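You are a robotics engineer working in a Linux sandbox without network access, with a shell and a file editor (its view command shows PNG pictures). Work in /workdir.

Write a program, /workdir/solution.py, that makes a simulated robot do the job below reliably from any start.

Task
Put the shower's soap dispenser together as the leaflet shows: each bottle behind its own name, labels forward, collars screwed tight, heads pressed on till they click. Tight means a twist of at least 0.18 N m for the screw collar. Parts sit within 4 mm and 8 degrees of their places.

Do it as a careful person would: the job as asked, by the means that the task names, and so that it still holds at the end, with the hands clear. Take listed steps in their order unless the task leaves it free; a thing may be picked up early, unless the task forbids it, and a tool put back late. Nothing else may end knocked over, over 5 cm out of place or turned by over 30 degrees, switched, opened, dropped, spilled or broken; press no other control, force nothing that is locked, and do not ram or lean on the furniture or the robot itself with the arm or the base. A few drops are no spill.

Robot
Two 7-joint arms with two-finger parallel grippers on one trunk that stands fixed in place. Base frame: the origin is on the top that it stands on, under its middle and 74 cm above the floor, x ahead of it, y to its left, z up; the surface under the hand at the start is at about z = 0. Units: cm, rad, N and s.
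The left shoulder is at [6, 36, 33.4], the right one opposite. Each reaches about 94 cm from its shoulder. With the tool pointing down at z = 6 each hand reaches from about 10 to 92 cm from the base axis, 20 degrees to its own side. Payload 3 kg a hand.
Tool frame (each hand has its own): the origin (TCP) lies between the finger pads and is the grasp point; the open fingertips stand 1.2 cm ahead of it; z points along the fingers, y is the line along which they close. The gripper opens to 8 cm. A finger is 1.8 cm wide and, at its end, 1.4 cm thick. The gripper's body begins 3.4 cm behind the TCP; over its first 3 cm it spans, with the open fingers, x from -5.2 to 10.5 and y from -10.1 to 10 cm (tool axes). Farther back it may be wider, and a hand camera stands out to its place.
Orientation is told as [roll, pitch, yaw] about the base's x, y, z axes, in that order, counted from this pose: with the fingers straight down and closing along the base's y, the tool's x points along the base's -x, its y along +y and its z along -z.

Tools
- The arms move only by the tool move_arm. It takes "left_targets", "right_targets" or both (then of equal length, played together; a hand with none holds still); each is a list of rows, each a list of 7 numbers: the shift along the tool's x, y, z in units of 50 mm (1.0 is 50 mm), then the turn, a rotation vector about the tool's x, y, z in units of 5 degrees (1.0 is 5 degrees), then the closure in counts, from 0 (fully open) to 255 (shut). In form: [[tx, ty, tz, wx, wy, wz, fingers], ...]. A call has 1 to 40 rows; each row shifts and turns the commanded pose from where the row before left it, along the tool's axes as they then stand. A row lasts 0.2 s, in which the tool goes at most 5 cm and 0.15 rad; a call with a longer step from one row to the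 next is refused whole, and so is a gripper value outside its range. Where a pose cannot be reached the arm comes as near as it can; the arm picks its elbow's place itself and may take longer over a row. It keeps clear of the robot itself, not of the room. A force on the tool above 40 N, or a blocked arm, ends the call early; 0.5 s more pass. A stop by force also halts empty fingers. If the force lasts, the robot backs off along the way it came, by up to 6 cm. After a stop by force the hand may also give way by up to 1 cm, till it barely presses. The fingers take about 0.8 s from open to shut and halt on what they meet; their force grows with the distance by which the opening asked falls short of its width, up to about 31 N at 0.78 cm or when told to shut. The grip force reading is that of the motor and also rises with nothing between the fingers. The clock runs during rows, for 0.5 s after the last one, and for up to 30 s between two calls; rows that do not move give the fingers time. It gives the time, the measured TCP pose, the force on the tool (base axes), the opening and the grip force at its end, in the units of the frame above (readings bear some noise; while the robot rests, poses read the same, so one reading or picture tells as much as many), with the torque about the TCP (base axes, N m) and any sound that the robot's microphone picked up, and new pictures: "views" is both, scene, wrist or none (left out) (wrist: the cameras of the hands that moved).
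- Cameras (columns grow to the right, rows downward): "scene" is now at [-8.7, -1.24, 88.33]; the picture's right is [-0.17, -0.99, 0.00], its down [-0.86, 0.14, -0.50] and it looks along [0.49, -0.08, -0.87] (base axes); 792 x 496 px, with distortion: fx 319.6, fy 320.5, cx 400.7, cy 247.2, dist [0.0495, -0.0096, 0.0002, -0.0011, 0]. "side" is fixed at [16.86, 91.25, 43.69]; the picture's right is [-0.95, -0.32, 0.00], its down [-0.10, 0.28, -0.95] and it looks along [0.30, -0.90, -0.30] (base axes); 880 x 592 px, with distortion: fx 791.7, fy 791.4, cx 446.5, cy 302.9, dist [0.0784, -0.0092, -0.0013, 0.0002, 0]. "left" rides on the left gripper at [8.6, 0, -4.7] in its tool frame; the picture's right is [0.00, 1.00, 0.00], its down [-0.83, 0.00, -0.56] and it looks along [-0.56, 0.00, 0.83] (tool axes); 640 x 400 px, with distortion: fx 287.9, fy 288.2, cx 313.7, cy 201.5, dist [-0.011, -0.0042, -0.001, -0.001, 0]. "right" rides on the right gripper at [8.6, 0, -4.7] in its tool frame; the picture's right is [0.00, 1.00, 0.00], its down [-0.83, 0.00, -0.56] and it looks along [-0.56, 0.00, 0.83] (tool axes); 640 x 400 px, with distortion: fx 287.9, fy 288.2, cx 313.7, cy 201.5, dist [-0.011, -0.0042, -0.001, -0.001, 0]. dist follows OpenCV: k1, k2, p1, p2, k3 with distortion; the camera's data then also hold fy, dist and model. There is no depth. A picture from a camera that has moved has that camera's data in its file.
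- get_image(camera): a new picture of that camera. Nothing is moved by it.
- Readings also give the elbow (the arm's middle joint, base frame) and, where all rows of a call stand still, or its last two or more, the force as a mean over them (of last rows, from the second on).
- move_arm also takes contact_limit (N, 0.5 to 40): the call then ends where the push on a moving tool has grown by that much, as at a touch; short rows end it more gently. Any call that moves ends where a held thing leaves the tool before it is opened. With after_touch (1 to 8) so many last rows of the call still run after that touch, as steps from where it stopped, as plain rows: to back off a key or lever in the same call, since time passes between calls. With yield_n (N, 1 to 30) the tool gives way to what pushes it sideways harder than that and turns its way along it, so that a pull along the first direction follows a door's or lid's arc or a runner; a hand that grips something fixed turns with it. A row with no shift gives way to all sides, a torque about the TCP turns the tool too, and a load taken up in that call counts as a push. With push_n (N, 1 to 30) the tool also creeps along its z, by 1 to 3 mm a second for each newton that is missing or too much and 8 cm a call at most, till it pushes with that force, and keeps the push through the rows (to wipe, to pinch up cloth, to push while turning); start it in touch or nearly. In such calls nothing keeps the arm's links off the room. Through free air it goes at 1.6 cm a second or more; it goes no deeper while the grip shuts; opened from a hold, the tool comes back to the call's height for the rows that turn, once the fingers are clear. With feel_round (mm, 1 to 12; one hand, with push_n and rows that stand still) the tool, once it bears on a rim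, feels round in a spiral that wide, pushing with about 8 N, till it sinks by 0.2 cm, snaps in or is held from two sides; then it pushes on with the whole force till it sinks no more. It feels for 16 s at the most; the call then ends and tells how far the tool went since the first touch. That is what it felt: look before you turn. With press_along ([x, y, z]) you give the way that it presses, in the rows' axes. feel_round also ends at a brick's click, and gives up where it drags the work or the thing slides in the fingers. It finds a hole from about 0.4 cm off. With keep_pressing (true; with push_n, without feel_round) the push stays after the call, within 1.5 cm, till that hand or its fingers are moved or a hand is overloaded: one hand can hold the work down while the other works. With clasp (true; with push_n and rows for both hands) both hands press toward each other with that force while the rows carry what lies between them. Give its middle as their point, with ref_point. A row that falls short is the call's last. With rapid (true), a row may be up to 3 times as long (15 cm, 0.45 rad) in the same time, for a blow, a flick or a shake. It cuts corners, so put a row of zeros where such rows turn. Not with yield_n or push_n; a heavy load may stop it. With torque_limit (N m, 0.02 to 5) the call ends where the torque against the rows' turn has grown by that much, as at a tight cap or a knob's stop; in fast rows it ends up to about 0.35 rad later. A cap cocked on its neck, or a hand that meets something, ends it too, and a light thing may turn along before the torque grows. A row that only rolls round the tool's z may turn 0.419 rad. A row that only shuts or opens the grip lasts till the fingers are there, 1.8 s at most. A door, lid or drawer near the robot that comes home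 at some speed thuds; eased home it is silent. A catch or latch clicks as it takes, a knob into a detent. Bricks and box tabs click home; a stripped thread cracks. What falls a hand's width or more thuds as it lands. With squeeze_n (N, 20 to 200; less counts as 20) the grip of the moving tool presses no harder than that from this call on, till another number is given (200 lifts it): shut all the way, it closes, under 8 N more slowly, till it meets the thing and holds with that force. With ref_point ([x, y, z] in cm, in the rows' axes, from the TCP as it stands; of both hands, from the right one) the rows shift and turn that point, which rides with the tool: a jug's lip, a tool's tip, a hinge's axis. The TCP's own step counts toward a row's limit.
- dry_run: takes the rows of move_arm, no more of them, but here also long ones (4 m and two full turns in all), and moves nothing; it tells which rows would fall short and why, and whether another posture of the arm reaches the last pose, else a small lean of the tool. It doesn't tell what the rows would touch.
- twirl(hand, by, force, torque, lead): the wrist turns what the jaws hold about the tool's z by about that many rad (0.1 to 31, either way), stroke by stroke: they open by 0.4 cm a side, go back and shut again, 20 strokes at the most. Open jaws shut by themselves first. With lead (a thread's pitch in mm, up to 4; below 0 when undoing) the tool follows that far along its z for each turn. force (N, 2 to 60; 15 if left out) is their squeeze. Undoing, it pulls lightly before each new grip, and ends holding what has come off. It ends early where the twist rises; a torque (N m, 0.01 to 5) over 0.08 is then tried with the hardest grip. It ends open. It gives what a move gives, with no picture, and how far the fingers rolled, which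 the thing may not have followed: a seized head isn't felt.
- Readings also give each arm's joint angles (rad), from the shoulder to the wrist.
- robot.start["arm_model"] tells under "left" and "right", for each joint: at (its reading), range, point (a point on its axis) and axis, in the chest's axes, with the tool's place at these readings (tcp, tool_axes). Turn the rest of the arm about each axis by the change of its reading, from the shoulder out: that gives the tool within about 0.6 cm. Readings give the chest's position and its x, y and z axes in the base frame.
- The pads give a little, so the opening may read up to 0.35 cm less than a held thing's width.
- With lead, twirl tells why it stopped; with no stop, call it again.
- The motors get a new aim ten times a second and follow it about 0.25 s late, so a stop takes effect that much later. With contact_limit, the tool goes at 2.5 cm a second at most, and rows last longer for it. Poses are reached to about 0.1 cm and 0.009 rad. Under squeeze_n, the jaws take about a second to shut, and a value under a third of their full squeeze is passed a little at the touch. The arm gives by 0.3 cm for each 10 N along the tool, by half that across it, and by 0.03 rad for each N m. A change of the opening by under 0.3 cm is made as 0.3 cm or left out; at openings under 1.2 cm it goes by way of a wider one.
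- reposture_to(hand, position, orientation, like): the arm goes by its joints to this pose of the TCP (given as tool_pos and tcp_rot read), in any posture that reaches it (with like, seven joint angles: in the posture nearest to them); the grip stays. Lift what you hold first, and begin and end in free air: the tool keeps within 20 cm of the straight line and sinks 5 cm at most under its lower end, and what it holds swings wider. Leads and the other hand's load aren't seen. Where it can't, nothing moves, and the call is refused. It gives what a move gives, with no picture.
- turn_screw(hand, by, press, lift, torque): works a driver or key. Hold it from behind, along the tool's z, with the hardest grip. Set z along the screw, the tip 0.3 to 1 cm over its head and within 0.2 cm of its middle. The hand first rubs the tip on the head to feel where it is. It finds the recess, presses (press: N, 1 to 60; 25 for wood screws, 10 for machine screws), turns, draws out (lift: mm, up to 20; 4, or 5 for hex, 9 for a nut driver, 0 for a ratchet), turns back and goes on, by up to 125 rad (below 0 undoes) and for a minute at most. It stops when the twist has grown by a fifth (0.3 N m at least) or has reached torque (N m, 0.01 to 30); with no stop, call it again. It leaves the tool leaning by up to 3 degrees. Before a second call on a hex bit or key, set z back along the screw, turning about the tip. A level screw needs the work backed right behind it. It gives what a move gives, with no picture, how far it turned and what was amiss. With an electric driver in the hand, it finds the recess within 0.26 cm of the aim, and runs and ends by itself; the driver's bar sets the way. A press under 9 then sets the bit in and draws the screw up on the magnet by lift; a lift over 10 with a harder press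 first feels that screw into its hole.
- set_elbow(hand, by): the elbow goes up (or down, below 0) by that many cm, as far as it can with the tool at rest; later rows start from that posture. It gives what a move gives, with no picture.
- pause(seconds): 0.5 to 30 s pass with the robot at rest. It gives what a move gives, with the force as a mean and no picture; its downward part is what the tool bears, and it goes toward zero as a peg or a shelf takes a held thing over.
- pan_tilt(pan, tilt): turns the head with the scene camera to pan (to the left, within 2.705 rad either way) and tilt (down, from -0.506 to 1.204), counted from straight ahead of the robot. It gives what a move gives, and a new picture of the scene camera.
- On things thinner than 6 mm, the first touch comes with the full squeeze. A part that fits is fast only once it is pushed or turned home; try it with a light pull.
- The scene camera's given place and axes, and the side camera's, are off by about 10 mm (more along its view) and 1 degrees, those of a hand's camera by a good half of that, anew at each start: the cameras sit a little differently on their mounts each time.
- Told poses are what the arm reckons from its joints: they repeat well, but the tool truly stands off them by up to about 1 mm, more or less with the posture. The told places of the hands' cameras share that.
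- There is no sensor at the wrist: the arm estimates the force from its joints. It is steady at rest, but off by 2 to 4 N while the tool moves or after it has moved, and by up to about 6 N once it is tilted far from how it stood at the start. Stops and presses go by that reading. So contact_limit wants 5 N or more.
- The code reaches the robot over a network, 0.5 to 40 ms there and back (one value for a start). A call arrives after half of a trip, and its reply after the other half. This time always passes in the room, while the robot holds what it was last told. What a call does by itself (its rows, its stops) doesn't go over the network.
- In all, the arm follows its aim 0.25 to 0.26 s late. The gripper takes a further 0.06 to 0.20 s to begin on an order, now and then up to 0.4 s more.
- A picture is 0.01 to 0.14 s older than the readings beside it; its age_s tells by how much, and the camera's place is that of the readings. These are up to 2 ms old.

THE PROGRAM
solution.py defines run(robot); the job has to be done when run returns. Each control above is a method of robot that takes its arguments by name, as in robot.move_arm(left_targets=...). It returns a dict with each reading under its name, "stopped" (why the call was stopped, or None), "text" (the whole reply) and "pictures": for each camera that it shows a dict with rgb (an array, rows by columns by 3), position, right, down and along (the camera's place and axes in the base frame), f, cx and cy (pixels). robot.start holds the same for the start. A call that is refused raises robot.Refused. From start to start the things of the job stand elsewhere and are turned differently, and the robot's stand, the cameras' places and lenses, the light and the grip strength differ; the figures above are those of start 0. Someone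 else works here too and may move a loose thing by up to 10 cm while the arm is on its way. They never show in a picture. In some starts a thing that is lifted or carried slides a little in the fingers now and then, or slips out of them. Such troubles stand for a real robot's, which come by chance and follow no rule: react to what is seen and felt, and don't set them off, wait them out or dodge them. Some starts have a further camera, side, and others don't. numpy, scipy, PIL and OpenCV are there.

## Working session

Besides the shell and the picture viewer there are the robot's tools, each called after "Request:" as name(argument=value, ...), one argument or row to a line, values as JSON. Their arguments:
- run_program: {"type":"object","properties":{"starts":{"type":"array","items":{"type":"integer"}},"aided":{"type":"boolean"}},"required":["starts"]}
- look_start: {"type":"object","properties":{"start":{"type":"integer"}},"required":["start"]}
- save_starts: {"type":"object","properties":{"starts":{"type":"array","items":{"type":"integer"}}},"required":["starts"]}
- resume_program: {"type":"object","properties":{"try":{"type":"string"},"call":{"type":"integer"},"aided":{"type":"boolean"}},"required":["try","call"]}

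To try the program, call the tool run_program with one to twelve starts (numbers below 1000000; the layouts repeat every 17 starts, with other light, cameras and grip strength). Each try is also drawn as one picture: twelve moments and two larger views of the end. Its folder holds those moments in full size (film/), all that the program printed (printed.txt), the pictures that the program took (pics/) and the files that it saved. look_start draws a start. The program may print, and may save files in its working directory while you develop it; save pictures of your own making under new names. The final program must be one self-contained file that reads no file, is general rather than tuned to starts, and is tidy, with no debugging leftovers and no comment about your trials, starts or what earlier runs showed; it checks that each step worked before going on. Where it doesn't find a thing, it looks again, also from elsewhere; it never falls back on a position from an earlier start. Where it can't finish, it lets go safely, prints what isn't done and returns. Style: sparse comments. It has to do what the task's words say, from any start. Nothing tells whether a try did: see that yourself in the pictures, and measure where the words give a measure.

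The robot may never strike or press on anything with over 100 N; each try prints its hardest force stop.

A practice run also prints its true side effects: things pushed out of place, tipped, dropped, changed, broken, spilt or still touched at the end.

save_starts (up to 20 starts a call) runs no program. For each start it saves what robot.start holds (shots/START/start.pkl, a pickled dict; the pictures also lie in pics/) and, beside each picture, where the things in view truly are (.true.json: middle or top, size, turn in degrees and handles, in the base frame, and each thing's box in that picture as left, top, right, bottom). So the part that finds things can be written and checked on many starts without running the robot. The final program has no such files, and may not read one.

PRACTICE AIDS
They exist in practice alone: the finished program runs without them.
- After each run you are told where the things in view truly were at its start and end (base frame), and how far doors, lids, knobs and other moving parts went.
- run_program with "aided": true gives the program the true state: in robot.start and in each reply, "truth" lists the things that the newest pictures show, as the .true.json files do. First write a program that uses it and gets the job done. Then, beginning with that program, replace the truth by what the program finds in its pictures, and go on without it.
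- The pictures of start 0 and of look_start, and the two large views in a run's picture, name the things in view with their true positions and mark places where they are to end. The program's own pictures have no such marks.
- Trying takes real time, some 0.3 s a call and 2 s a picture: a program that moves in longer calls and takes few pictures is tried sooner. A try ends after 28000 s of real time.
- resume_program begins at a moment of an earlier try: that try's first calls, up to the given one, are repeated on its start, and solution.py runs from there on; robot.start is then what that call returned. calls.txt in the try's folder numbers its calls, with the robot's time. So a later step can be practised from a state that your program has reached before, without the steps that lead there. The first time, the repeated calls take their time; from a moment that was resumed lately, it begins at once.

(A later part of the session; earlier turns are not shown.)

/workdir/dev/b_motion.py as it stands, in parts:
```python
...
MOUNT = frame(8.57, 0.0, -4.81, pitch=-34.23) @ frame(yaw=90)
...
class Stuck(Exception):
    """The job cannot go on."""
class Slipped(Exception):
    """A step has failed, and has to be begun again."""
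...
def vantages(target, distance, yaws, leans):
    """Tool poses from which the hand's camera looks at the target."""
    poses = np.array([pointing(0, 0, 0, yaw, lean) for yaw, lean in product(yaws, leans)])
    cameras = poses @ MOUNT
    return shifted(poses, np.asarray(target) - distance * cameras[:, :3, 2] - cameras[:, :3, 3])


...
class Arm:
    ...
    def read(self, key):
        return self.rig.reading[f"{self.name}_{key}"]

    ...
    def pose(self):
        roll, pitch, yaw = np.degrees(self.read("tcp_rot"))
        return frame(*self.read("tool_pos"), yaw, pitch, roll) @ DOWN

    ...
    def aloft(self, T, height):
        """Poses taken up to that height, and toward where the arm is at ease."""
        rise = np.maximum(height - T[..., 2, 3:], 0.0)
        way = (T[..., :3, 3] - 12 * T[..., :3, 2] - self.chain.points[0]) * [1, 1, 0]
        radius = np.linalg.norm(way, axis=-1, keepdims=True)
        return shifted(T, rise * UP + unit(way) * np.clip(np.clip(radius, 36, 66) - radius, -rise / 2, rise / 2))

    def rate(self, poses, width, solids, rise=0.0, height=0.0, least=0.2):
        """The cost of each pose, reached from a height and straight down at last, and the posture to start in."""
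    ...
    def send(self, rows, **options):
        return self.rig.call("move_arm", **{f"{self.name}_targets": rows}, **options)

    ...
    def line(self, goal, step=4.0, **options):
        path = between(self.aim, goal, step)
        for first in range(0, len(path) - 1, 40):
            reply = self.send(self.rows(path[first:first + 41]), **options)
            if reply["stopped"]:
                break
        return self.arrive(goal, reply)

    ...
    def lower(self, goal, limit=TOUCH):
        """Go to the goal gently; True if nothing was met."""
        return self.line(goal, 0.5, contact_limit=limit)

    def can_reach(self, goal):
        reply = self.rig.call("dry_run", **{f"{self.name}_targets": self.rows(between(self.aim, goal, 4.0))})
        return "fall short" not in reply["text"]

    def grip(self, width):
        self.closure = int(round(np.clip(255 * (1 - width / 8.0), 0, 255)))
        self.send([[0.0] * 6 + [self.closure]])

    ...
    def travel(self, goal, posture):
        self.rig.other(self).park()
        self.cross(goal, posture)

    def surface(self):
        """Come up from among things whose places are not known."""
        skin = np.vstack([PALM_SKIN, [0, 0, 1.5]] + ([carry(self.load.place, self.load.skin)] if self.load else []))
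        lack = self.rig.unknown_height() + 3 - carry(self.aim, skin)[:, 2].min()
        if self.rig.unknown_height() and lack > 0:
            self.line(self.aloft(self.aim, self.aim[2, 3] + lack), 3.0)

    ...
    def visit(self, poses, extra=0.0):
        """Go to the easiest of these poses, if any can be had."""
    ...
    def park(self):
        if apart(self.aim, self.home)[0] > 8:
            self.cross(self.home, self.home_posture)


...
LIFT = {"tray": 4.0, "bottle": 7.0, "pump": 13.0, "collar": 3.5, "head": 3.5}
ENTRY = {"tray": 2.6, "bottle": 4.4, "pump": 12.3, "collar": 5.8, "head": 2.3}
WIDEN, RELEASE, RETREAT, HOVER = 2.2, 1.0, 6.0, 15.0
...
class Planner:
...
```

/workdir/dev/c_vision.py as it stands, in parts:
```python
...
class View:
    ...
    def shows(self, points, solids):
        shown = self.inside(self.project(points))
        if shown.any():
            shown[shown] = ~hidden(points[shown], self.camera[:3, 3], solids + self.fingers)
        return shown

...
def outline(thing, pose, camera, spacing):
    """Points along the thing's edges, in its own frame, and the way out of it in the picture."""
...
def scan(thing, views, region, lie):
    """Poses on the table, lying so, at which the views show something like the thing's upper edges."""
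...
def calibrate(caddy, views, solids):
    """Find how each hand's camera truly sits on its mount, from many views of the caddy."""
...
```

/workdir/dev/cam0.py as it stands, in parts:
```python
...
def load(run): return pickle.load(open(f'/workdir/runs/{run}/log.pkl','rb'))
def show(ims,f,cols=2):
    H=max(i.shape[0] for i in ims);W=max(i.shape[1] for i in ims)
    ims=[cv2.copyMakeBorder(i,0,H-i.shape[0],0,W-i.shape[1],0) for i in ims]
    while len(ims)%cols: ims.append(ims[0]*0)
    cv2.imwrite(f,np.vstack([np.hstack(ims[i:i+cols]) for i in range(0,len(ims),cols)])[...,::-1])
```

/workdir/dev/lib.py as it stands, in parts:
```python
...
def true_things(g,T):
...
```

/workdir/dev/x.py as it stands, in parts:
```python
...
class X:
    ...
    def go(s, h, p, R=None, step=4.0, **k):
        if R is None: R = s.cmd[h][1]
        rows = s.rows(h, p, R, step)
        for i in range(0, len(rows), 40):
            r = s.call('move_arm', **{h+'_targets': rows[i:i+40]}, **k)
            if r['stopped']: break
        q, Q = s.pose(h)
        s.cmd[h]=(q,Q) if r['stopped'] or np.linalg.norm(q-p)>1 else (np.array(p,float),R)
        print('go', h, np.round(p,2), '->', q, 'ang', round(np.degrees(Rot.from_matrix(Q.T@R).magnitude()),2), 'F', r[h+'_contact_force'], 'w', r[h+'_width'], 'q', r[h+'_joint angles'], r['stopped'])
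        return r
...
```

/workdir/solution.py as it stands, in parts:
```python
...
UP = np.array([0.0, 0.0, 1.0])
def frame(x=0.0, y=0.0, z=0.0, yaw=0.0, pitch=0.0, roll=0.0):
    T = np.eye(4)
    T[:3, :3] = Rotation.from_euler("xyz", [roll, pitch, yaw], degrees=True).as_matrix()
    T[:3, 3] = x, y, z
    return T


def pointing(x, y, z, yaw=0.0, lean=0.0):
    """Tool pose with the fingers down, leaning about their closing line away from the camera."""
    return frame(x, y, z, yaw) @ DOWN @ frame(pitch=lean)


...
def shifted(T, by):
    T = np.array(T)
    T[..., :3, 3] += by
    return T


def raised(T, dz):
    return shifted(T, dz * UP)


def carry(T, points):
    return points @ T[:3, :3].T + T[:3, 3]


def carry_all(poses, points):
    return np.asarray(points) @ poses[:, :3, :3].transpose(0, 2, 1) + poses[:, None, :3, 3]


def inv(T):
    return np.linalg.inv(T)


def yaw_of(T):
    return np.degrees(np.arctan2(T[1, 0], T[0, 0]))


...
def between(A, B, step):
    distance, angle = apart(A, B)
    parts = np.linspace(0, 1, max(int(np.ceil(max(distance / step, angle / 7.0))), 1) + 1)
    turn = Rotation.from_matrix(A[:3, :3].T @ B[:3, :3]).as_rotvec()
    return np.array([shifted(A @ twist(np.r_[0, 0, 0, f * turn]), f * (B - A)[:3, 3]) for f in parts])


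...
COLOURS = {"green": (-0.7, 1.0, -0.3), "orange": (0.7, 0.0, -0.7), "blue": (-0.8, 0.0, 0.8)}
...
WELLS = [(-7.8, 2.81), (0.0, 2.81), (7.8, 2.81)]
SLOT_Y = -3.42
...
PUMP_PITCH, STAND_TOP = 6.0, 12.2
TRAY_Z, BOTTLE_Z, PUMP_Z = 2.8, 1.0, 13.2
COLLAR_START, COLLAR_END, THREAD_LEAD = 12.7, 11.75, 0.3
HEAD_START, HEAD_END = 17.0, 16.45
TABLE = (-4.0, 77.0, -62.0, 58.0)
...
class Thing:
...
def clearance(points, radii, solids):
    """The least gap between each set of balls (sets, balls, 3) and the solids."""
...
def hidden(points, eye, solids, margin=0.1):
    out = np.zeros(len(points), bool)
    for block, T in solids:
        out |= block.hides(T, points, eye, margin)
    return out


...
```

View /workdir/v/a.png

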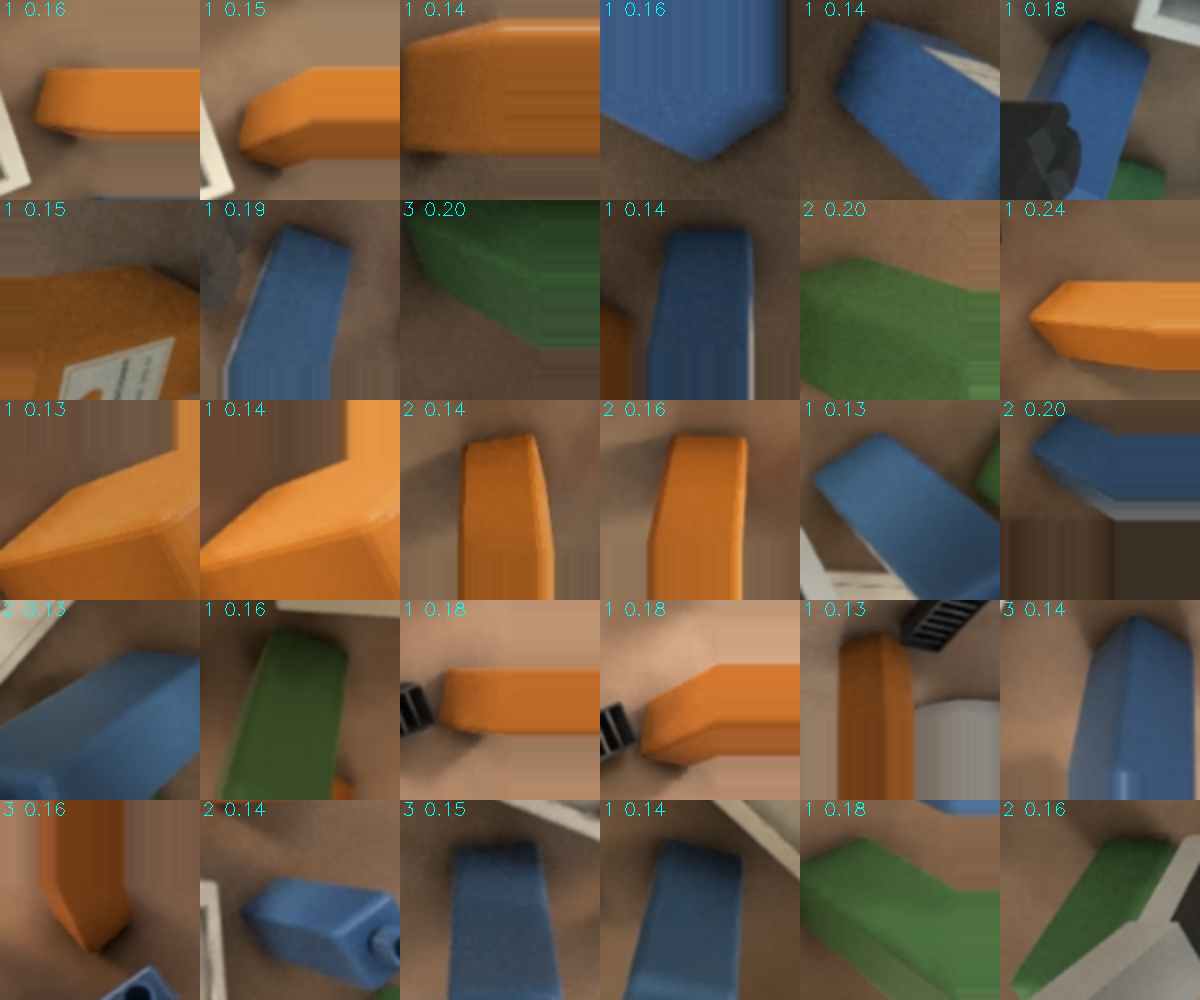

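```bash
cd /workdir/dev && cat > d_scene.py <<'E'


# ---------------------------------------------------------------- keeping track of the things

# The score from which a fit is believed, and how far off a first guess of the turn may be.
SURE = {"caddy": 0.55, "leaflet": 0.5, "stand": 0.5, "tray": 0.55, "bottle": 0.6, "pump": 0.5, "collar": 0.7, "head": 0.62}
SWING = {"caddy": 4, "leaflet": 5, "stand": 5, "tray": 5, "bottle": 12, "pump": 0, "collar": 0, "head": 20}
HUES = np.array([(-0.6, 1.2, -0.6), (0.35, -0.1, -0.25), (-0.6, -0.2, 0.8)])
SPOTS = [(22, 20), (48, 20), (22, -20), (48, -20)]
MORE_SPOTS = [(35, 0), (18, 0), (55, 0), (35, 38), (35, -38), (58, 38), (58, -38), (20, -45), (20, 45)]
ROUND = np.arange(0, 360, 30)


def around(pose, reach):
    x, y = pose[:2, 3]
    return max(x - reach, TABLE[0]), min(x + reach, TABLE[1]), max(y - reach, TABLE[2]), min(y + reach, TABLE[3])


class Scene:
    def __init__(self, rig):
        self.rig, self.faced = rig, set()
        self.caddy, self.leaflet, self.stand, self.tray = map(Thing, ("caddy", "leaflet", "stand", "tray"))
        self.bottles = {colour: Thing("bottle", colour) for colour in COLOURS}
        self.pumps, self.collars, self.heads = ([Thing(kind) for _ in WELLS] for kind in ("pump", "collar", "head"))
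        rig.things = [self.caddy, self.leaflet, self.stand, *self.bottles.values(), self.tray,
                      *self.pumps, *self.collars, *self.heads]

    def lost(self):
        return [thing for thing in self.rig.things if thing.place is None]

    def lose(self, thing):
        self.rig.last_seen[thing] = thing.pose
        thing.set(None)

    def peer(self, target, distance, yaws, leans, arm=None, extra=0.0):
        """A view of the target, by the hand that holds something or else by the one that is out."""
        arms = [arm for arm in self.rig.arms if arm.load] or ([arm] if arm else self.rig.arms)
        for arm in sorted(arms, key=lambda arm: np.linalg.norm(arm.aim[:3, 3] - target)):
            if arm.visit(vantages(target, distance, yaws, leans), extra):
                return [arm.look()]
        return []

    def overlook(self, spot, distance=48.0):
        return self.peer(np.r_[spot, 0.0], distance, ROUND, (34, 20))

    def vacant(self, thing, poses):
        core = thing.skin + 0.5 * (thing.skin.mean(0) - thing.skin)
        points = carry_all(np.array(poses), np.vstack([core, thing.shape[0].pose[:3, 3]]))
        return clearance(points, 0.0, self.rig.solids(thing)) > -0.2

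    def right_colour(self, thing, pose, views):
        if not thing.colour:
            return True
        faces = [pose @ frame(z=10.4, roll=-90)] + [pose @ frame(z=1.6, yaw=yaw) @ frame(y=-2.5) for yaw in (0, 90, 180, 270)]
        patches = [view.patch(face, (-1.8, 1.8), (-1.0, 0.0, 1.0), self.rig.solids(thing)) for face in faces for view in views]
        patches = [patch for patch in patches if patch is not None]
        return bool(patches) and list(COLOURS)[(HUES @ np.median(patches, 0)).argmax()] == thing.colour

    def candidates(self, thing, views, region, count):
        """The places in the region that look most like the thing, the best first."""
        poses = [pose for _, pose in sorted(scan(thing, views, region, np.eye(4)), key=lambda peak: -peak[0])[:150]]
        poses = [pose for pose, free in zip(poses, self.vacant(thing, poses)) if free] if poses else []
        play = 3.0 if thing is self.leaflet else 1.0
        doubt, solids = (play, play, 0, 0, 0, SWING[thing.kind]), self.rig.solids(thing)
        fits = [fit(thing, views, solids, pose, doubt) for pose in poses[:count]]
        fits = [found for found in fits if found.score > SURE[thing.kind] and found.seen > 15]
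        return sorted(fits, key=lambda found: -found.score * found.seen ** 0.15)

    def search(self, views, things, near=None):
        """Give a pose to each of these lost things that the views show."""
        for name in dict.fromkeys(thing.name for thing in things if thing.kind != "pump"):
            like = [thing for thing in things if thing.name == name]
            for found in self.candidates(like[0], views, TABLE if near is None else around(near, 14), 4 + 2 * len(like)):
                if like and self.vacant(like[0], [found.pose])[0] and self.right_colour(like[0], found.pose, views):
                    self.faced.discard(like[0])
                    like.pop(0).set(found.pose)

    def survey(self):
        rig, views = self.rig, []
        for arm in rig.arms:
            arm.surface()
        for spot in SPOTS:
            views += self.peer(np.r_[spot, 0.0], 48.0, [0], [34], rig.arms[spot[1] < 0]) or self.overlook(spot)
        for spot in MORE_SPOTS:
            fits = [found for view in views for found in self.candidates(self.caddy, [view], TABLE, 2) if found.seen > 100]
            if fits:
                self.caddy.set(max(fits, key=lambda found: found.score * found.seen ** 0.5).pose)
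                break
            views += self.overlook(spot)
        else:
            raise Stuck("the caddy is nowhere to be seen")
        calibrate(self.caddy, views, [])
        self.search(views, [self.leaflet])
        distance, front = 30.0 if self.leaflet.pose is not None else 40.0, yaw_of(self.caddy.pose) + 90
        offsets = np.arange(-45, 46, 15)
        for arm, yaw in product(rig.arms[::-1], (120, 0, -120)):
            views += self.peer(self.caddy.pose[:3, 3] + 3.6 * UP, distance, front + yaw + offsets, (0, 15), arm,
                               np.repeat((offsets / 30) ** 2, 2))
        calibrate(self.caddy, views, rig.solids(self.caddy))
        self.leaflet.set(None)
        self.search(views, self.lost())
        for index, pump in enumerate(self.pumps):
            pump.base, pump.place = self.stand, frame((index - 1) * PUMP_PITCH, 0.0, STAND_TOP)
        self.recover(views)
        self.order = self.read_names(views)
        return views

    def recover(self, views=()):
        """Look for what is lost: first where it was last seen, then all over the table."""
        views = list(views)
        spots = [(self.rig.last_seen[thing][:2, 3], distance) for distance in (40.0, 50.0) for thing in self.lost()
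                 if thing in self.rig.last_seen]
        for spot, distance in spots + [(spot, 48.0) for spot in MORE_SPOTS + SPOTS]:
            if not self.lost():
                return
            fresh = self.overlook(spot, distance)
            views += fresh
            for some in (fresh, views[-4:]) if fresh else ():
                self.search(some, self.lost())
        if self.lost() == [self.leaflet]:
            self.rig.things.remove(self.leaflet)
        if self.lost():
            raise Stuck(f"the {self.lost()[0].name} is nowhere to be seen")

    def read_names(self, views):
        """The colours of the caddy's name plates, from its left to its right."""
        caddy, fresh = self.caddy, views
        for offset in (0, 35, -35, 60, -60, None):
            totals = dict.fromkeys(permutations(range(3)), 0.0)
            for view in fresh:
                plates = [view.patch(caddy.pose @ frame(x, -6.5), np.linspace(-2.8, 2.8, 15), (1.2, 1.6, 2.0, 2.4),
                                     self.rig.solids()) for x, _ in WELLS]
                for order in totals if all(plate is not None for plate in plates) else ():
                    totals[order] += sum(HUES[hue] @ plate for hue, plate in zip(order, plates))
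            second, best = sorted(totals, key=totals.get)[-2:]
            if totals[best] > totals[second] + 0.1:
                return [list(COLOURS)[hue] for hue in best]
            if offset is not None:
                yaws = yaw_of(caddy.pose) + 90 + offset + np.array([0, 10, -10])
                fresh = self.peer(carry(caddy.pose, np.array([0, -6.5, 2])), 32.0, yaws, (0, 12, -12))
        raise Stuck("the names on the caddy cannot be read")

    def label_contrasts(self, bottle, views):
        """For each face, how much paler it is where a label would be; nan if unseen."""
        contrasts, solids = np.full(4, np.nan), self.rig.solids()
        for side in range(4):
            face = bottle.pose @ frame(yaw=90 * side) @ frame(y=-2.5)
            pairs = [(view.patch(face, (-1.4, -0.5, 0.5, 1.4), (3.7, 4.9, 6.1, 7.4), solids),
                      view.patch(face, (-1.4, 0.0, 1.4), (1.6, 9.2), solids)) for view in views]
            seen = [(label - bare)[bare.argmin()] for label, bare in pairs if label is not None and bare is not None]
            contrasts[side] = np.median(seen) if seen else np.nan
        return contrasts

    def face(self, bottle, views=()):
        """Turn the bottle's frame so that its front is the face with the label."""
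        views = list(views)
        for side, lean in product((0, 2, 1, 3), (0, 12)):
            if bottle in self.faced:
                return
            contrasts = self.label_contrasts(bottle, views)
            if np.isnan(contrasts[side]) and not (contrasts > 0.33).any() and np.isnan(contrasts).sum() > 1:
                yaws = yaw_of(bottle.pose) + 90 * side + 90 + np.array([0, 20, -20, 40, -40])
                fresh = self.peer(bottle.pose[:3, 3] + 5 * UP, 28.0, yaws, [lean])
                if fresh and not self.follow(bottle, fresh[0]):
                    raise Slipped(f"the {bottle.name} has been moved")
                views += fresh
                contrasts = self.label_contrasts(bottle, views)
            if (contrasts > 0.33).any() or np.isnan(contrasts).sum() == 1:
                bottle.set(bottle.pose @ frame(yaw=90 * np.nan_to_num(contrasts, nan=0.33).argmax()), bottle.base)
                self.faced.add(bottle)
        if bottle not in self.faced:
            raise Slipped(f"the label of the {bottle.name} is not to be seen")

    def share_shown(self, thing, view):
        edges = outline(thing, thing.pose, view.camera, 0.02)
        shown = view.shows(carry(thing.pose, edges.points), self.rig.solids(thing))
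        return shown.mean() if len(shown) else 0.0

    def follow(self, thing, view):
        """Bring a loose thing's pose up to date. False if it has been moved, or is lost."""
        was, solids = thing.pose, self.rig.solids(thing)
        found = fit(thing, [view], solids, was, (0.6, 0.6, 0, 0, 0, SWING[thing.kind] / 2))
        if found.score < 0.75 and thing.kind != "pump":
            rivals = [rival for rival in self.candidates(thing, [view], around(was, 13), 3)
                      if rival.score > found.score + 0.1 and rival.seen > found.seen / 2
                      and self.right_colour(thing, rival.pose, [view])]
            if rivals and np.linalg.norm(rivals[0].pose[:3, 3] - was[:3, 3]) > 0.7:
                self.faced.discard(thing)
                thing.set(rivals[0].pose)
                return False
        if found.score < SURE[thing.kind] - 0.15:
            self.lose(thing)
            return False
        thing.set(found.pose, thing.base)
        return True

    def review(self, view, spot, *but):
        """Check the loose things near a spot that the hand is to go to."""
        for thing in self.rig.things:
            loose = thing.base is None and thing.pose is not None and thing is not self.leaflet and thing not in but
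            if loose and np.linalg.norm(carry(thing.pose, thing.skin)[:, :2] - spot[:2], axis=1).min() < 22:
                if self.share_shown(thing, view) > 0.6 and not self.follow(thing, view):
                    raise Slipped(f"the {thing.name} has been moved")
E
cat > e_job.py <<'E'


# ---------------------------------------------------------------- the job

# How far a thing may have slid in the fingers: along and about the tool's axes.
SLIDE = {"tray": (1.2, 0.1, 0.6, 0.7, 6, 0.7), "bottle": (0.6, 0.1, 0.9, 0.7, 6, 0.7), "pump": (0.4, 0.1, 0.6, 1, 6, 0),
         "collar": (0.4, 0.1, 0.5, 0.7, 5, 0), "head": (0.4, 0.1, 0.5, 0.7, 5, 6)}
SPINS = {"tray": (0, 180), "bottle": (0,), "head": (0,), "pump": range(0, 360, 15), "collar": range(0, 360, 15)}
TIGHT, TRIES = 0.25, 6


class Job:
    def __init__(self, robot):
        self.rig = Rig(robot)
        self.scene, self.planner = Scene(self.rig), Planner(self.rig)
        self.caddy = self.scene.caddy

    def take(self, thing, plan):
        arm, scene, lift = plan.arm, self.scene, LIFT[thing.kind]

        def tool(height):
            return raised(thing.pose @ plan.grasp, height)

        arm.travel(arm.aloft(tool(lift), HOVER), plan.pick)
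        if not arm.can_reach(tool(lift), tool(0.0)):
            self.planner.barred.append((arm, tool(0.0)))
            raise Slipped(f"the {arm.name} hand does not reach the {thing.name} that way")
        view = arm.look()
        scene.review(view, thing.pose[:3, 3], thing)
        self.aim_at(thing, view)
        arm.grip(plan.width + WIDEN)
        there = arm.line(tool(lift), 3.0) and arm.line(tool(3.0), 3.0)
        if there:
            self.aim_at(thing, arm.look())
        if not (there and arm.line(arm.steered(tool(2.6)), 1.0) and arm.lower(raised(arm.aim, -2.6))):
            raise Slipped(f"the {arm.name} hand met something on its way to the {thing.name}")
        arm.grip(0.0)
        if abs(arm.width - plan.width + 0.1) > 0.35:
            arm.grip(plan.width + WIDEN)
            raise Slipped(f"the {arm.name} hand missed the {thing.name}")
        thing.base, thing.place = arm, inv(plan.grasp)
        arm.load, arm.load_width = thing, arm.width
        arm.line(raised(arm.aim, lift), 1.5)

    def aim_at(self, thing, view):
        if self.scene.share_shown(thing, view) > 0.25 and not self.scene.follow(thing, view):
            raise Slipped(f"the {thing.name} is not where it was")

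    def see_hold(self, arm, view):
        thing = arm.load
        found = fit(thing, [view], self.rig.solids(thing), thing.pose, SLIDE[thing.kind], arm.pose)
        if found.score > 0.35:
            thing.set(found.pose, arm)
        return found.score > 0.35

    def see_caddy(self, view):
        if self.scene.share_shown(self.caddy, view) > 0.15 and not self.scene.follow(self.caddy, view):
            raise Slipped("the caddy has been moved")

    def see_part(self, part, view):
        """Find where a part on the caddy stands within its play."""
        found = fit(part, [view], self.rig.solids(part), part.pose, (0.25, 0.25, 0, 0, 0, 0))
        if found.score > 0.45:
            part.set(found.pose, self.caddy)
        return found.score > 0.45

    def bring(self, arm, seat, base, under):
        """Bring the held thing over its seat, and say where that is as the hand's camera sees it."""
        thing, entry = arm.load, ENTRY[arm.load.kind]
        rise = max(entry, RETREAT)
        spins = np.array([frame(yaw=yaw) for yaw in SPINS[thing.kind]])
        goal = seat if base is None else base.pose @ seat
        tools = goal @ spins @ inv(thing.place)
        costs, postures = arm.rate(tools, arm.load_width + RELEASE, self.rig.solids(thing), rise, HOVER, least=0.1)
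        tops, skin = raised(tools, entry), carry(goal, thing.skin)[::3]
        costs += [3 * hidden(skin, (top @ MOUNT)[:3, 3], self.rig.solids(thing)).mean() ** 2 for top in tops]
        best = (costs + 0.12 * np.abs(postures - arm.joints).sum(1)).argmin()
        if not np.isfinite(costs[best]):
            raise Stuck(f"the {arm.name} hand cannot bring the {thing.name} to its place")
        arm.travel(arm.aloft(raised(tools[best], rise), HOVER), postures[best])
        for height in (rise, entry, entry):
            view = arm.look()
            self.scene.review(view, goal[:3, 3], self.caddy)
            if base is not None:
                self.see_caddy(view)
                goal = base.pose @ seat
            if under and self.see_part(under, view):
                goal = shifted(goal, (under.pose - goal)[:3, 3] * [1, 1, 0])
            self.see_hold(arm, view)
            tool = arm.steered(raised(goal @ spins[best], height) @ inv(thing.place))
            if not arm.line(tool, 2.0):
                raise Slipped(f"the {thing.name} met something over its place")
        return goal @ spins[best]

    def put(self, arm, seat, base=None, under=None):
        thing = arm.load
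        for attempt in range(TRIES):
            try:
                self.scene.recover()
                goal = self.bring(arm, seat, base, under)
                arm.lower(raised(arm.aim, -ENTRY[thing.kind] - 0.4))
                if thing.kind == "head" and base is not None:
                    self.press(arm, goal)
                self.see_hold(arm, arm.look())
                if thing.pose[2, 3] - goal[2, 3] < 0.35:
                    return self.release(arm, goal, base)
                raise Slipped(f"the {thing.name} does not go into its place")
            except Slipped as trouble:
                if not arm.load:
                    raise
                print(trouble)
                arm.rise(ENTRY[thing.kind])
        raise Stuck(f"the {thing.name} does not go into its place")

    def press(self, arm, goal):
        """Push a head down on its pump till it clicks."""
        for _ in range(8):
            if arm.pose[2, 3] - (goal @ inv(arm.load.place))[2, 3] > HEAD_START - HEAD_END + 0.35:
                return
            reply = arm.push(0.4)
            if "snap" in str(reply.get("heard")) or arm.read("contact_force")[2] > 30:
                return arm.push(-0.5)

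    def release(self, arm, goal, base):
        thing, arm.load = arm.load, None
        thing.set(goal, base)
        arm.grip(arm.load_width + RELEASE)
        arm.rise(RETREAT)

    def mount(self, things, seat, under=None):
        """Put one of these like things at its seat on the caddy, and give it back."""
        for attempt in range(2 * TRIES):
            try:
                self.scene.recover()
                loose = [thing for thing in things if thing.base is not self.caddy]
                if things[0].colour:
                    self.scene.face(things[0])
                thing, plan = self.planner.plan(loose, self.caddy.pose @ seat)
                self.take(thing, plan)
                if plan.final:
                    self.put(plan.arm, seat, self.caddy, under)
                    return thing
                self.put(plan.arm, plan.goal)
            except Slipped as trouble:
                print(trouble)
                for arm in self.rig.arms:
                    if arm.aim[2, 3] < HOVER + 6:
                        arm.rise(RETREAT)
        raise Stuck(f"the {things[0].name} could not be put in its place")

    def screw(self, collar):
        tools = np.array([pointing(*collar.pose[:2, 3], 15.0, yaw) for yaw in range(0, 360, 15)])
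        plans = []
        for arm in self.rig.arms:
            costs, postures = arm.rate(tools, 4.6, self.rig.solids(collar), RETREAT, HOVER, least=0.1)
            costs = costs + 0.3 * np.abs(postures[:, 6] + 0.8) + 0.1 * np.abs(postures - arm.joints).sum(1)
            plans.append((costs.min(), arm, tools[costs.argmin()], postures[costs.argmin()]))
        _, arm, tool, posture = min(plans, key=lambda plan: plan[0])
        arm.travel(raised(tool, RETREAT), posture)
        for height in (3.5, 3.5):
            view = arm.look()
            self.see_caddy(view)
            self.see_part(collar, view)
            tool = shifted(tool, (collar.pose - tool)[:3, 3] * [1, 1, 0])
            arm.line(arm.steered(raised(tool, height)), 2.0)
        arm.grip(4.6)
        arm.lower(raised(arm.aim, -3.5))
        reply = self.rig.call("twirl", hand=arm.name, by=21.0, lead=10 * THREAD_LEAD, force=20, torque=TIGHT)
        print(reply["stopped"], reply.get("fingers rolled"), arm.pose[2, 3], arm.joints)
        arm.aim, arm.closure = arm.pose, int(255 * (1 - arm.width / 8))
        collar.set(raised(collar.pose, COLLAR_END - collar.pose[2, 3]), self.caddy)
        arm.rise(RETREAT)

    def run(self):
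        scene = self.scene
        views = scene.survey()
        for bottle in scene.bottles.values():
            scene.face(bottle, views)
        self.mount([scene.tray], frame(0.0, SLOT_Y, TRAY_Z))
        bottles = [self.mount([scene.bottles[colour]], frame(*well, BOTTLE_Z)) for colour, well in zip(scene.order, WELLS)]
        pumps = [self.mount(scene.pumps, frame(*well, PUMP_Z), bottle) for well, bottle in zip(WELLS, bottles)]
        for well, pump in zip(WELLS, pumps):
            self.screw(self.mount(scene.collars, frame(*well, COLLAR_START), pump))
        for well, pump in zip(WELLS, pumps):
            self.mount(scene.heads, frame(*well, HEAD_END), pump)
        for arm in self.rig.arms:
            arm.park()


def run(robot):
    try:
        Job(robot).run()
    except Stuck as trouble:
        print("Not done:", trouble)
E
python - <<'E'
s=open('/workdir/dev/b_motion.py').read()
s=s.replace('''    def can_reach(self, goal):
        reply = self.rig.call("dry_run", **{f"{self.name}_targets": self.rows(between(self.aim, goal, 4.0))})
        return "fall short" not in reply["text"]
''','''    def push(self, depth):
        """Aim that much lower, whatever is met."""
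        path = between(self.aim, raised(self.aim, -depth), 0.2)
        reply, self.aim = self.send(self.rows(path)), path[-1]
        if reply["stopped"]:
            self.aim = self.pose
        return reply

    def steered(self, goal):
        """The aim that brings the hand truly to the goal, as it now stands off its aim."""
        return goal @ inv(self.pose) @ self.aim

    def can_reach(self, *goals):
        rows = [row for a, b in zip((self.aim, *goals), goals) for row in self.rows(between(a, b, 4.0))]
        return "fall short" not in self.rig.call("dry_run", **{f"{self.name}_targets": rows})["text"]
''')
open('/workdir/dev/b_motion.py','w').write(s)
E
cat > z_dev.py <<'E'


import sys; sys.path.insert(0,'/workdir/dev')
import dbg
run = dbg.wrap(globals())
E
cat > dbg.py <<'E'
"""Development wrapper: logs steps, views and (in aided runs) errors against the truth to log.txt / log.pkl."""
import pickle,time,traceback,numpy as np,lib,builtins,copy
def wrap(g):
    inner=g['run'];out=[];looks=[];S={}
    def log(*a):
        rig=S.get('rig');S['f'].write(f"[{rig.reading['time_s'] if rig else 0:6.1f} c{S['n']}] "+' '.join(str(x) for x in a)+'\n');S['f'].flush()
    def truth_err(thing,pose):
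        T=S['rig'].reading.get('truth') or S.get('truth')
        if not T or pose is None: return ''
        c=[t for t in lib.true_things(g,T) if t.name==thing.name]
        if not c: return ''
        t=min(c,key=lambda t:np.linalg.norm((t.pose-pose)[:3,3]));tn=g['TURNS'].get(t.kind,360)
        if t.kind=='bottle' and thing in S['scene'].faced: tn=360
        d=(pose-t.pose)[:3,3];y=(g['yaw_of'](pose)-g['yaw_of'](t.pose)+tn/2)%tn-tn/2
        return f"err {d[0]:.2f} {d[1]:.2f} {d[2]:.2f} yaw {y:.1f} tilt {t.tilt}/{np.degrees(np.arccos(min(1,pose[2,2]))):.1f}"
    def patch(cls,name,show=None):
        f=getattr(cls,name)
        def w(self,*a,**k):
            if show: log('>',name,show(self,*a,**k))
            return f(self,*a,**k)
        setattr(cls,name,w)
    Rig,Arm,Scene,Job=g['Rig'],g['Arm'],g['Scene'],g['Job']
    call=Rig.call
    def call2(self,control,**a):
        S['rig']=self;S['n']+=1
        try: r=call(self,control,**a)
        except Exception as e: log('REFUSED',control,str(e)[:200]);raise
        if r.get('truth'): S['truth']=r['truth']
        if r.get('stopped') or r.get('heard'):
            h=a.get('hand') or ('left' if 'left_targets' in a else 'right')
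            log('  ',control,h,'stopped:',str(r.get('stopped'))[:110],'heard:',r.get('heard'),r.get(h+'_tool_pos'),r.get(h+'_contact_force'),r.get(h+'_width'))
        return r
    Rig.call=call2
    look=Arm.look
    def look2(self):
        v=look(self);v.n=len(looks);r=self.rig.reading
        looks.append(dict(hand=self.name,pic=v.lens,reply={k:x for k,x in r.items() if k not in('pictures','text')},fix=self.fix,call=S['n'],fits=[],
            things=[(t.kind,t.colour,t.pose,type(t.base).__name__) for t in self.rig.things]))
        return v
    Arm.look=look2
    fit=g['fit']
    def fit2(thing,views,solids,guess,doubt,pivot=None):
        r=fit(thing,views,solids,guess,doubt,pivot)
        who=traceback.extract_stack(limit=3);who=[w.name for w in who]
        if len(views)==1 and 'candidates' not in who and 'calibrate' not in who:
            looks[views[0].n]['fits'].append((thing.kind,thing.colour,guess,doubt,pivot,r.pose,r.score))
            d=g['apart'](guess,r.pose)
            if 'review' not in who or r.score<.6: log(f"    v{views[0].n} {who[-2]} {thing.name} s{r.score:.2f} n{r.seen} moved {d[0]:.2f}/{d[1]:.1f}",truth_err(thing,r.pose))
        return r
    g['fit']=fit2
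    init=Scene.__init__
    def init2(self,rig): init(self,rig);S['scene']=self;S['rig']=rig
    Scene.__init__=init2
    patch(Job,'take',lambda s,t,p:f"{t.name} {p.arm.name} cost {p.cost:.1f} at {t.pose[:3,3].round(1)} lean {np.degrees(np.arccos(-(t.pose@p.grasp)[2,2])):.0f} final {p.final}")
    patch(Job,'put',lambda s,*a,**k:'');patch(Job,'screw',lambda s,*a:'')
    patch(Job,'release',lambda s,a,goal,*b:f"tcp z {a.pose[2,3]:.2f} over seat {a.load.pose[2,3]-goal[2,3]:.2f}")
    patch(Scene,'search',lambda s,v,t,*a:f"{len(v)} views {[x.name for x in t]}")
    def run(robot):
        S['f']=open('log.txt','w');S['n']=0;t0=time.process_time()
        def pr(*a): log('PRINT',*a);builtins.print(*a)
        g['print']=pr
        try: inner(robot)
        except Exception: log(traceback.format_exc());builtins.print(traceback.format_exc()[-900:])
        finally:
            log('cpu',round(time.process_time()-t0));pickle.dump(looks,open('log.pkl','wb'))
    return run
E
cd /workdir && cat > mk.sh <<'E'
#!/bin/bash
# mk.sh = with logging wrapper; mk.sh final = clean
cd /workdir
if [ "$1" = final ]; then cat dev/[a-e]_*.py > solution.py; else cat dev/[a-e]_*.py dev/z_dev.py > solution.py; fi
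python -m py_compile solution.py && wc -l solution.py
E
chmod +x mk.sh && ./mk.sh
```

```text
1296 solution.py
```

Request:
run_program(
  starts=[0],
  aided=true,
)

```text
start 0: the program ran to its end; ended at 307 s after 160 calls; force stops 0; side effects: none; picture: runs/011_start0/film.png
truly, at the start (base frame, cm): dispenser caddy middle [42.0, -4.3, 1.8], turned -81.0 degrees; drip tray middle [23.5, -9.1, 1.1], turned -56.0 degrees; green dispenser bottle middle [40.4, 29.0, 6.1], turned 90.0 degrees; dip pump middle [54.7, -25.4, 8.8], turned -110.0 degrees; orange dispenser bottle middle [30.8, 24.3, 6.1], turned -74.0 degrees; dip pump middle [52.6, -31.0, 8.8], turned -110.0 degrees; blue dispenser bottle middle [46.9, 15.7, 6.1], turned -105.0 degrees; dip pump middle [50.5, -36.6, 8.8], turned -110.0 degrees; screw collar middle [35.5, -23.5, 1.0], turned 98.0 degrees; pump head middle [23.3, -24.6, 1.1], turned -113.0 degrees; screw collar middle [35.1, -29.9, 1.0], turned 73.0 degrees; pump head middle [34.6, -36.5, 1.1], turned -100.0 degrees; screw collar middle [41.5, -40.3, 1.0], turned 88.0 degrees; pump head middle [25.3, -38.2, 1.1], turned -62.0 degrees; pump stand middle [52.6, -31.0, 6.1], turned -110.0 degrees; leaflet middle [68.0, 25.6, 13.3], turned -88.0 degrees
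truly, at the end (base frame, cm): dispenser caddy middle [42.0, -4.3, 1.8], turned -81.0 degrees; drip tray middle [38.6, -4.7, 3.9], turned 99.0 degrees; green dispenser bottle middle [43.5, 3.8, 7.1], turned -81.0 degrees; dip pump middle [54.7, -25.4, 8.8], turned -110.0 degrees; orange dispenser bottle middle [23.8, 29.7, 2.5], turned 28.0 degrees; dip pump middle [52.6, -31.0, 8.8], turned -110.0 degrees; blue dispenser bottle middle [46.9, 15.7, 6.1], turned -105.0 degrees; dip pump middle [50.5, -36.6, 8.8], turned -110.0 degrees; screw collar middle [35.5, -23.5, 1.0], turned 98.0 degrees; pump head middle [23.3, -24.6, 1.1], turned -113.0 degrees; screw collar middle [35.1, -29.9, 1.0], turned 73.0 degrees; pump head middle [34.6, -36.5, 1.1], turned -100.0 degrees; screw collar middle [41.5, -40.3, 1.0], turned 88.0 degrees; pump head middle [25.3, -38.2, 1.1], turned -62.0 degrees; pump stand middle [52.6, -31.0, 6.1], turned -110.0 degrees
the tray is not where it was
the orange bottle has slipped out of the right hand
the orange bottle has been moved
Not done: the orange bottle is nowhere to be seen
```

```bash
cd /workdir && cut -c1-230 runs/011_start0/log.txt; wc -l dev/[a-e]_*.py
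```

```text
[  20.1 c11] > search 4 views ['leaflet']
[  60.6 c26] > search 10 views ['leaflet', 'stand', 'green bottle', 'orange bottle', 'blue bottle', 'tray', 'pump', 'pump', 'pump', 'collar', 'collar', 'collar', 'head', 'head', 'head']
[  77.6 c28]     v10 follow green bottle s0.90 n108 moved 0.13/1.5 err -0.06 -0.01 0.00 yaw 0.3 tilt 0/0.0
[  77.6 c28] > take tray left cost 3.6 at [23.4 -9.   0. ] lean 0 final True
[  84.1 c31]     v11 follow tray s0.66 n177 moved 0.30/0.2 err 0.20 0.11 0.00 yaw 0.8 tilt 0/0.0
[  88.2 c35]     v12 follow tray s0.00 n229 moved 0.03/0.1 err 6.63 1.13 0.00 yaw 1.7 tilt 0/0.0
[  88.2 c35] PRINT the tray is not where it was
[  89.6 c36] > take tray left cost 3.8 at [ 17.1 -10.    0. ] lean 0 final True
[  96.3 c39]     v13 follow tray s0.85 n178 moved 0.08/0.3 err -0.11 0.15 0.00 yaw 0.2 tilt 0/0.0
[  99.9 c43]     v14 follow tray s0.95 n233 moved 0.06/0.0 err -0.14 0.10 0.00 yaw 0.2 tilt 0/0.0
[ 105.2 c47] > put 
[ 112.1 c51]     v15 follow caddy s0.97 n413 moved 0.05/0.0 err 0.05 0.08 0.00 yaw -0.1 tilt 0/0.0
[ 112.1 c51]     v15 see_hold tray s0.72 n217 moved 0.19/1.0 err 0.10 -0.08 -0.02 yaw -0.3 tilt 0/1.0
[ 114.2 c53]     v16 follow caddy s0.97 n498 moved 0.02/0.0 err 0.07 0.09 0.00 yaw -0.1 tilt 0/0.0
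[ 114.2 c53]     v16 see_hold tray s0.80 n220 moved 0.14/0.2 err 0.11 -0.01 0.08 yaw 0.1 tilt 1/0.1
[ 116.3 c55]     v17 follow caddy s0.98 n607 moved 0.01/0.0 err 0.06 0.08 0.00 yaw -0.1 tilt 0/0.0
[ 116.3 c55]     v17 see_hold tray s0.80 n218 moved 0.09/0.1 err 0.14 -0.08 0.03 yaw 0.1 tilt 1/0.1
[ 119.3 c57]    move_arm left stopped: stopped in row 6 (left hand): the force on the tool changed by as much as was asked; the commanded pose now li heard: None [38.16, -1.97, 5.11] [-0.2, 1.9, 2.8] 3.74
[ 120.2 c58]     v18 see_hold tray s0.76 n179 moved 0.26/0.9 err 0.10 0.17 -0.14 yaw 0.1 tilt 0/1.0
[ 120.2 c58] > release tcp z 5.12 over seat -0.14
[ 122.2 c60] > take green bottle right cost 2.8 at [40.3 29.   0. ] lean 0 final True
[ 136.4 c67]     v19 follow green bottle s0.87 n172 moved 0.07/1.0 err -0.11 -0.05 0.00 yaw -0.7 tilt 0/0.0
[ 140.0 c71]     v20 follow green bottle s0.88 n231 moved 0.03/0.3 err -0.14 -0.05 0.00 yaw -0.4 tilt 0/0.0
[ 145.7 c75] > put 
[ 153.6 c79]     v21 follow caddy s0.95 n501 moved 0.19/0.2 err -0.09 -0.03 0.00 yaw 0.1 tilt 0/0.0
[ 153.6 c79]     v21 see_hold green bottle s0.81 n187 moved 0.09/0.1 err 0.15 0.08 -0.05 yaw 0.1 tilt 0/0.2
[ 155.5 c81]     v22 follow caddy s0.99 n509 moved 0.06/0.2 err -0.04 -0.01 0.00 yaw -0.0 tilt 0/0.0
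[ 155.5 c81]     v22 see_hold green bottle s0.80 n187 moved 0.05/0.1 err 0.17 0.02 -0.17 yaw 0.1 tilt 0/0.2
[ 157.5 c83]     v23 follow caddy s0.93 n622 moved 0.01/0.1 err -0.03 -0.02 0.00 yaw 0.1 tilt 0/0.0
[ 157.5 c83]     v23 see_hold green bottle s0.82 n187 moved 0.04/0.1 err 0.10 0.05 -0.16 yaw 0.1 tilt 0/0.3
[ 161.3 c85]    move_arm right stopped: stopped in row 10 (right hand): the force on the tool changed by as much as was asked; the commanded pose now  heard: None [43.46, 3.83, 10.57] [1.1, -1.2, 0.8] 5.0
[ 162.2 c86]     v24 see_hold green bottle s0.71 n146 moved 0.06/0.2 err 0.24 0.01 -0.10 yaw -0.1 tilt 0/0.6
[ 162.2 c86] > release tcp z 10.58 over seat -0.10
[ 164.2 c88] > take orange bottle right cost 2.5 at [30.7 24.2  0. ] lean 0 final True
[ 170.0 c93]     v25 follow orange bottle s0.87 n171 moved 0.18/0.4 err 0.01 0.04 0.00 yaw 0.6 tilt 0/0.0
[ 173.6 c97]     v26 follow orange bottle s0.77 n232 moved 0.01/0.0 err 0.00 0.05 0.00 yaw 0.6 tilt 0/0.0
[ 179.4 c101]    move_arm right stopped: stopped in row 5 (right hand): the held thing left the tool; the commanded pose is now the measured one heard: None [30.81, 24.32, 16.57] [-0.4, -2.4, -0.4] 3.18
[ 179.4 c101] > put 
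[ 180.9 c102] PRINT the orange bottle has slipped out of the right hand
[ 183.3 c104] > search 1 views ['orange bottle']
[ 183.3 c104] > search 1 views ['orange bottle']
[ 186.1 c106] > search 1 views ['orange bottle']
[ 186.1 c106] > search 2 views ['orange bottle']
[ 189.2 c108] > search 1 views ['orange bottle']
[ 189.2 c108] > search 3 views ['orange bottle']
[ 192.6 c110] > search 1 views ['orange bottle']
[ 192.6 c110] > search 4 views ['orange bottle']
[ 196.1 c112] > search 1 views ['orange bottle']
[ 196.1 c112] > search 4 views ['orange bottle']
[ 202.8 c114] > search 1 views ['orange bottle']
[ 202.8 c114] > search 4 views ['orange bottle']
[ 208.9 c117] > search 1 views ['orange bottle']
[ 208.9 c117] > search 4 views ['orange bottle']
[ 217.9 c120] > search 1 views ['orange bottle']
[ 217.9 c120] > search 4 views ['orange bottle']
[ 225.5 c123] > search 1 views ['orange bottle']
[ 225.5 c123] > search 4 views ['orange bottle']
[ 234.9 c126]     v36 follow orange bottle s0.36 n111 moved 0.13/0.2 err 2.68 -2.07 0.00 yaw 23.5 tilt 90/0.0
[ 234.9 c126] PRINT the orange bottle has been moved
[ 240.9 c128] > search 1 views ['orange bottle']
[ 240.9 c128] > search 1 views ['orange bottle']
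[ 243.7 c130] > search 1 views ['orange bottle']
[ 243.7 c130] > search 2 views ['orange bottle']
[ 247.2 c132] > search 1 views ['orange bottle']
[ 247.2 c132] > search 3 views ['orange bottle']
[ 250.3 c134] > search 1 views ['orange bottle']
[ 250.3 c134] > search 4 views ['orange bottle']
[ 253.8 c136] > search 1 views ['orange bottle']
[ 253.8 c136] > search 4 views ['orange bottle']
[ 259.2 c138] > search 1 views ['orange bottle']
[ 259.2 c138] > search 4 views ['orange bottle']
[ 266.7 c141] > search 1 views ['orange bottle']
[ 266.7 c141] > search 4 views ['orange bottle']
[ 274.1 c144] > search 1 views ['orange bottle']
[ 274.1 c144] > search 4 views ['orange bottle']
[ 281.5 c147] > search 1 views ['orange bottle']
[ 281.5 c147] > search 4 views ['orange bottle']
[ 285.5 c149] > search 1 views ['orange bottle']
[ 285.5 c149] > search 4 views ['orange bottle']
[ 291.2 c152] > search 1 views ['orange bottle']
[ 291.2 c152] > search 4 views ['orange bottle']
[ 295.9 c154] > search 1 views ['orange bottle']
[ 295.9 c154] > search 4 views ['orange bottle']
[ 299.2 c156] > search 1 views ['orange bottle']
[ 299.2 c156] > search 4 views ['orange bottle']
[ 303.5 c158] > search 1 views ['orange bottle']
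[ 303.5 c158] > search 4 views ['orange bottle']
[ 307.4 c160] > search 1 views ['orange bottle']
[ 307.4 c160] > search 4 views ['orange bottle']
[ 307.4 c160] PRINT Not done: the orange bottle is nowhere to be seen
[ 307.4 c160] cpu 51
  294 dev/a_model.py
  363 dev/b_motion.py
  237 dev/c_vision.py
  203 dev/d_scene.py
  194 dev/e_job.py
 1291 total
```

View /workdir/runs/011_start0/film.png

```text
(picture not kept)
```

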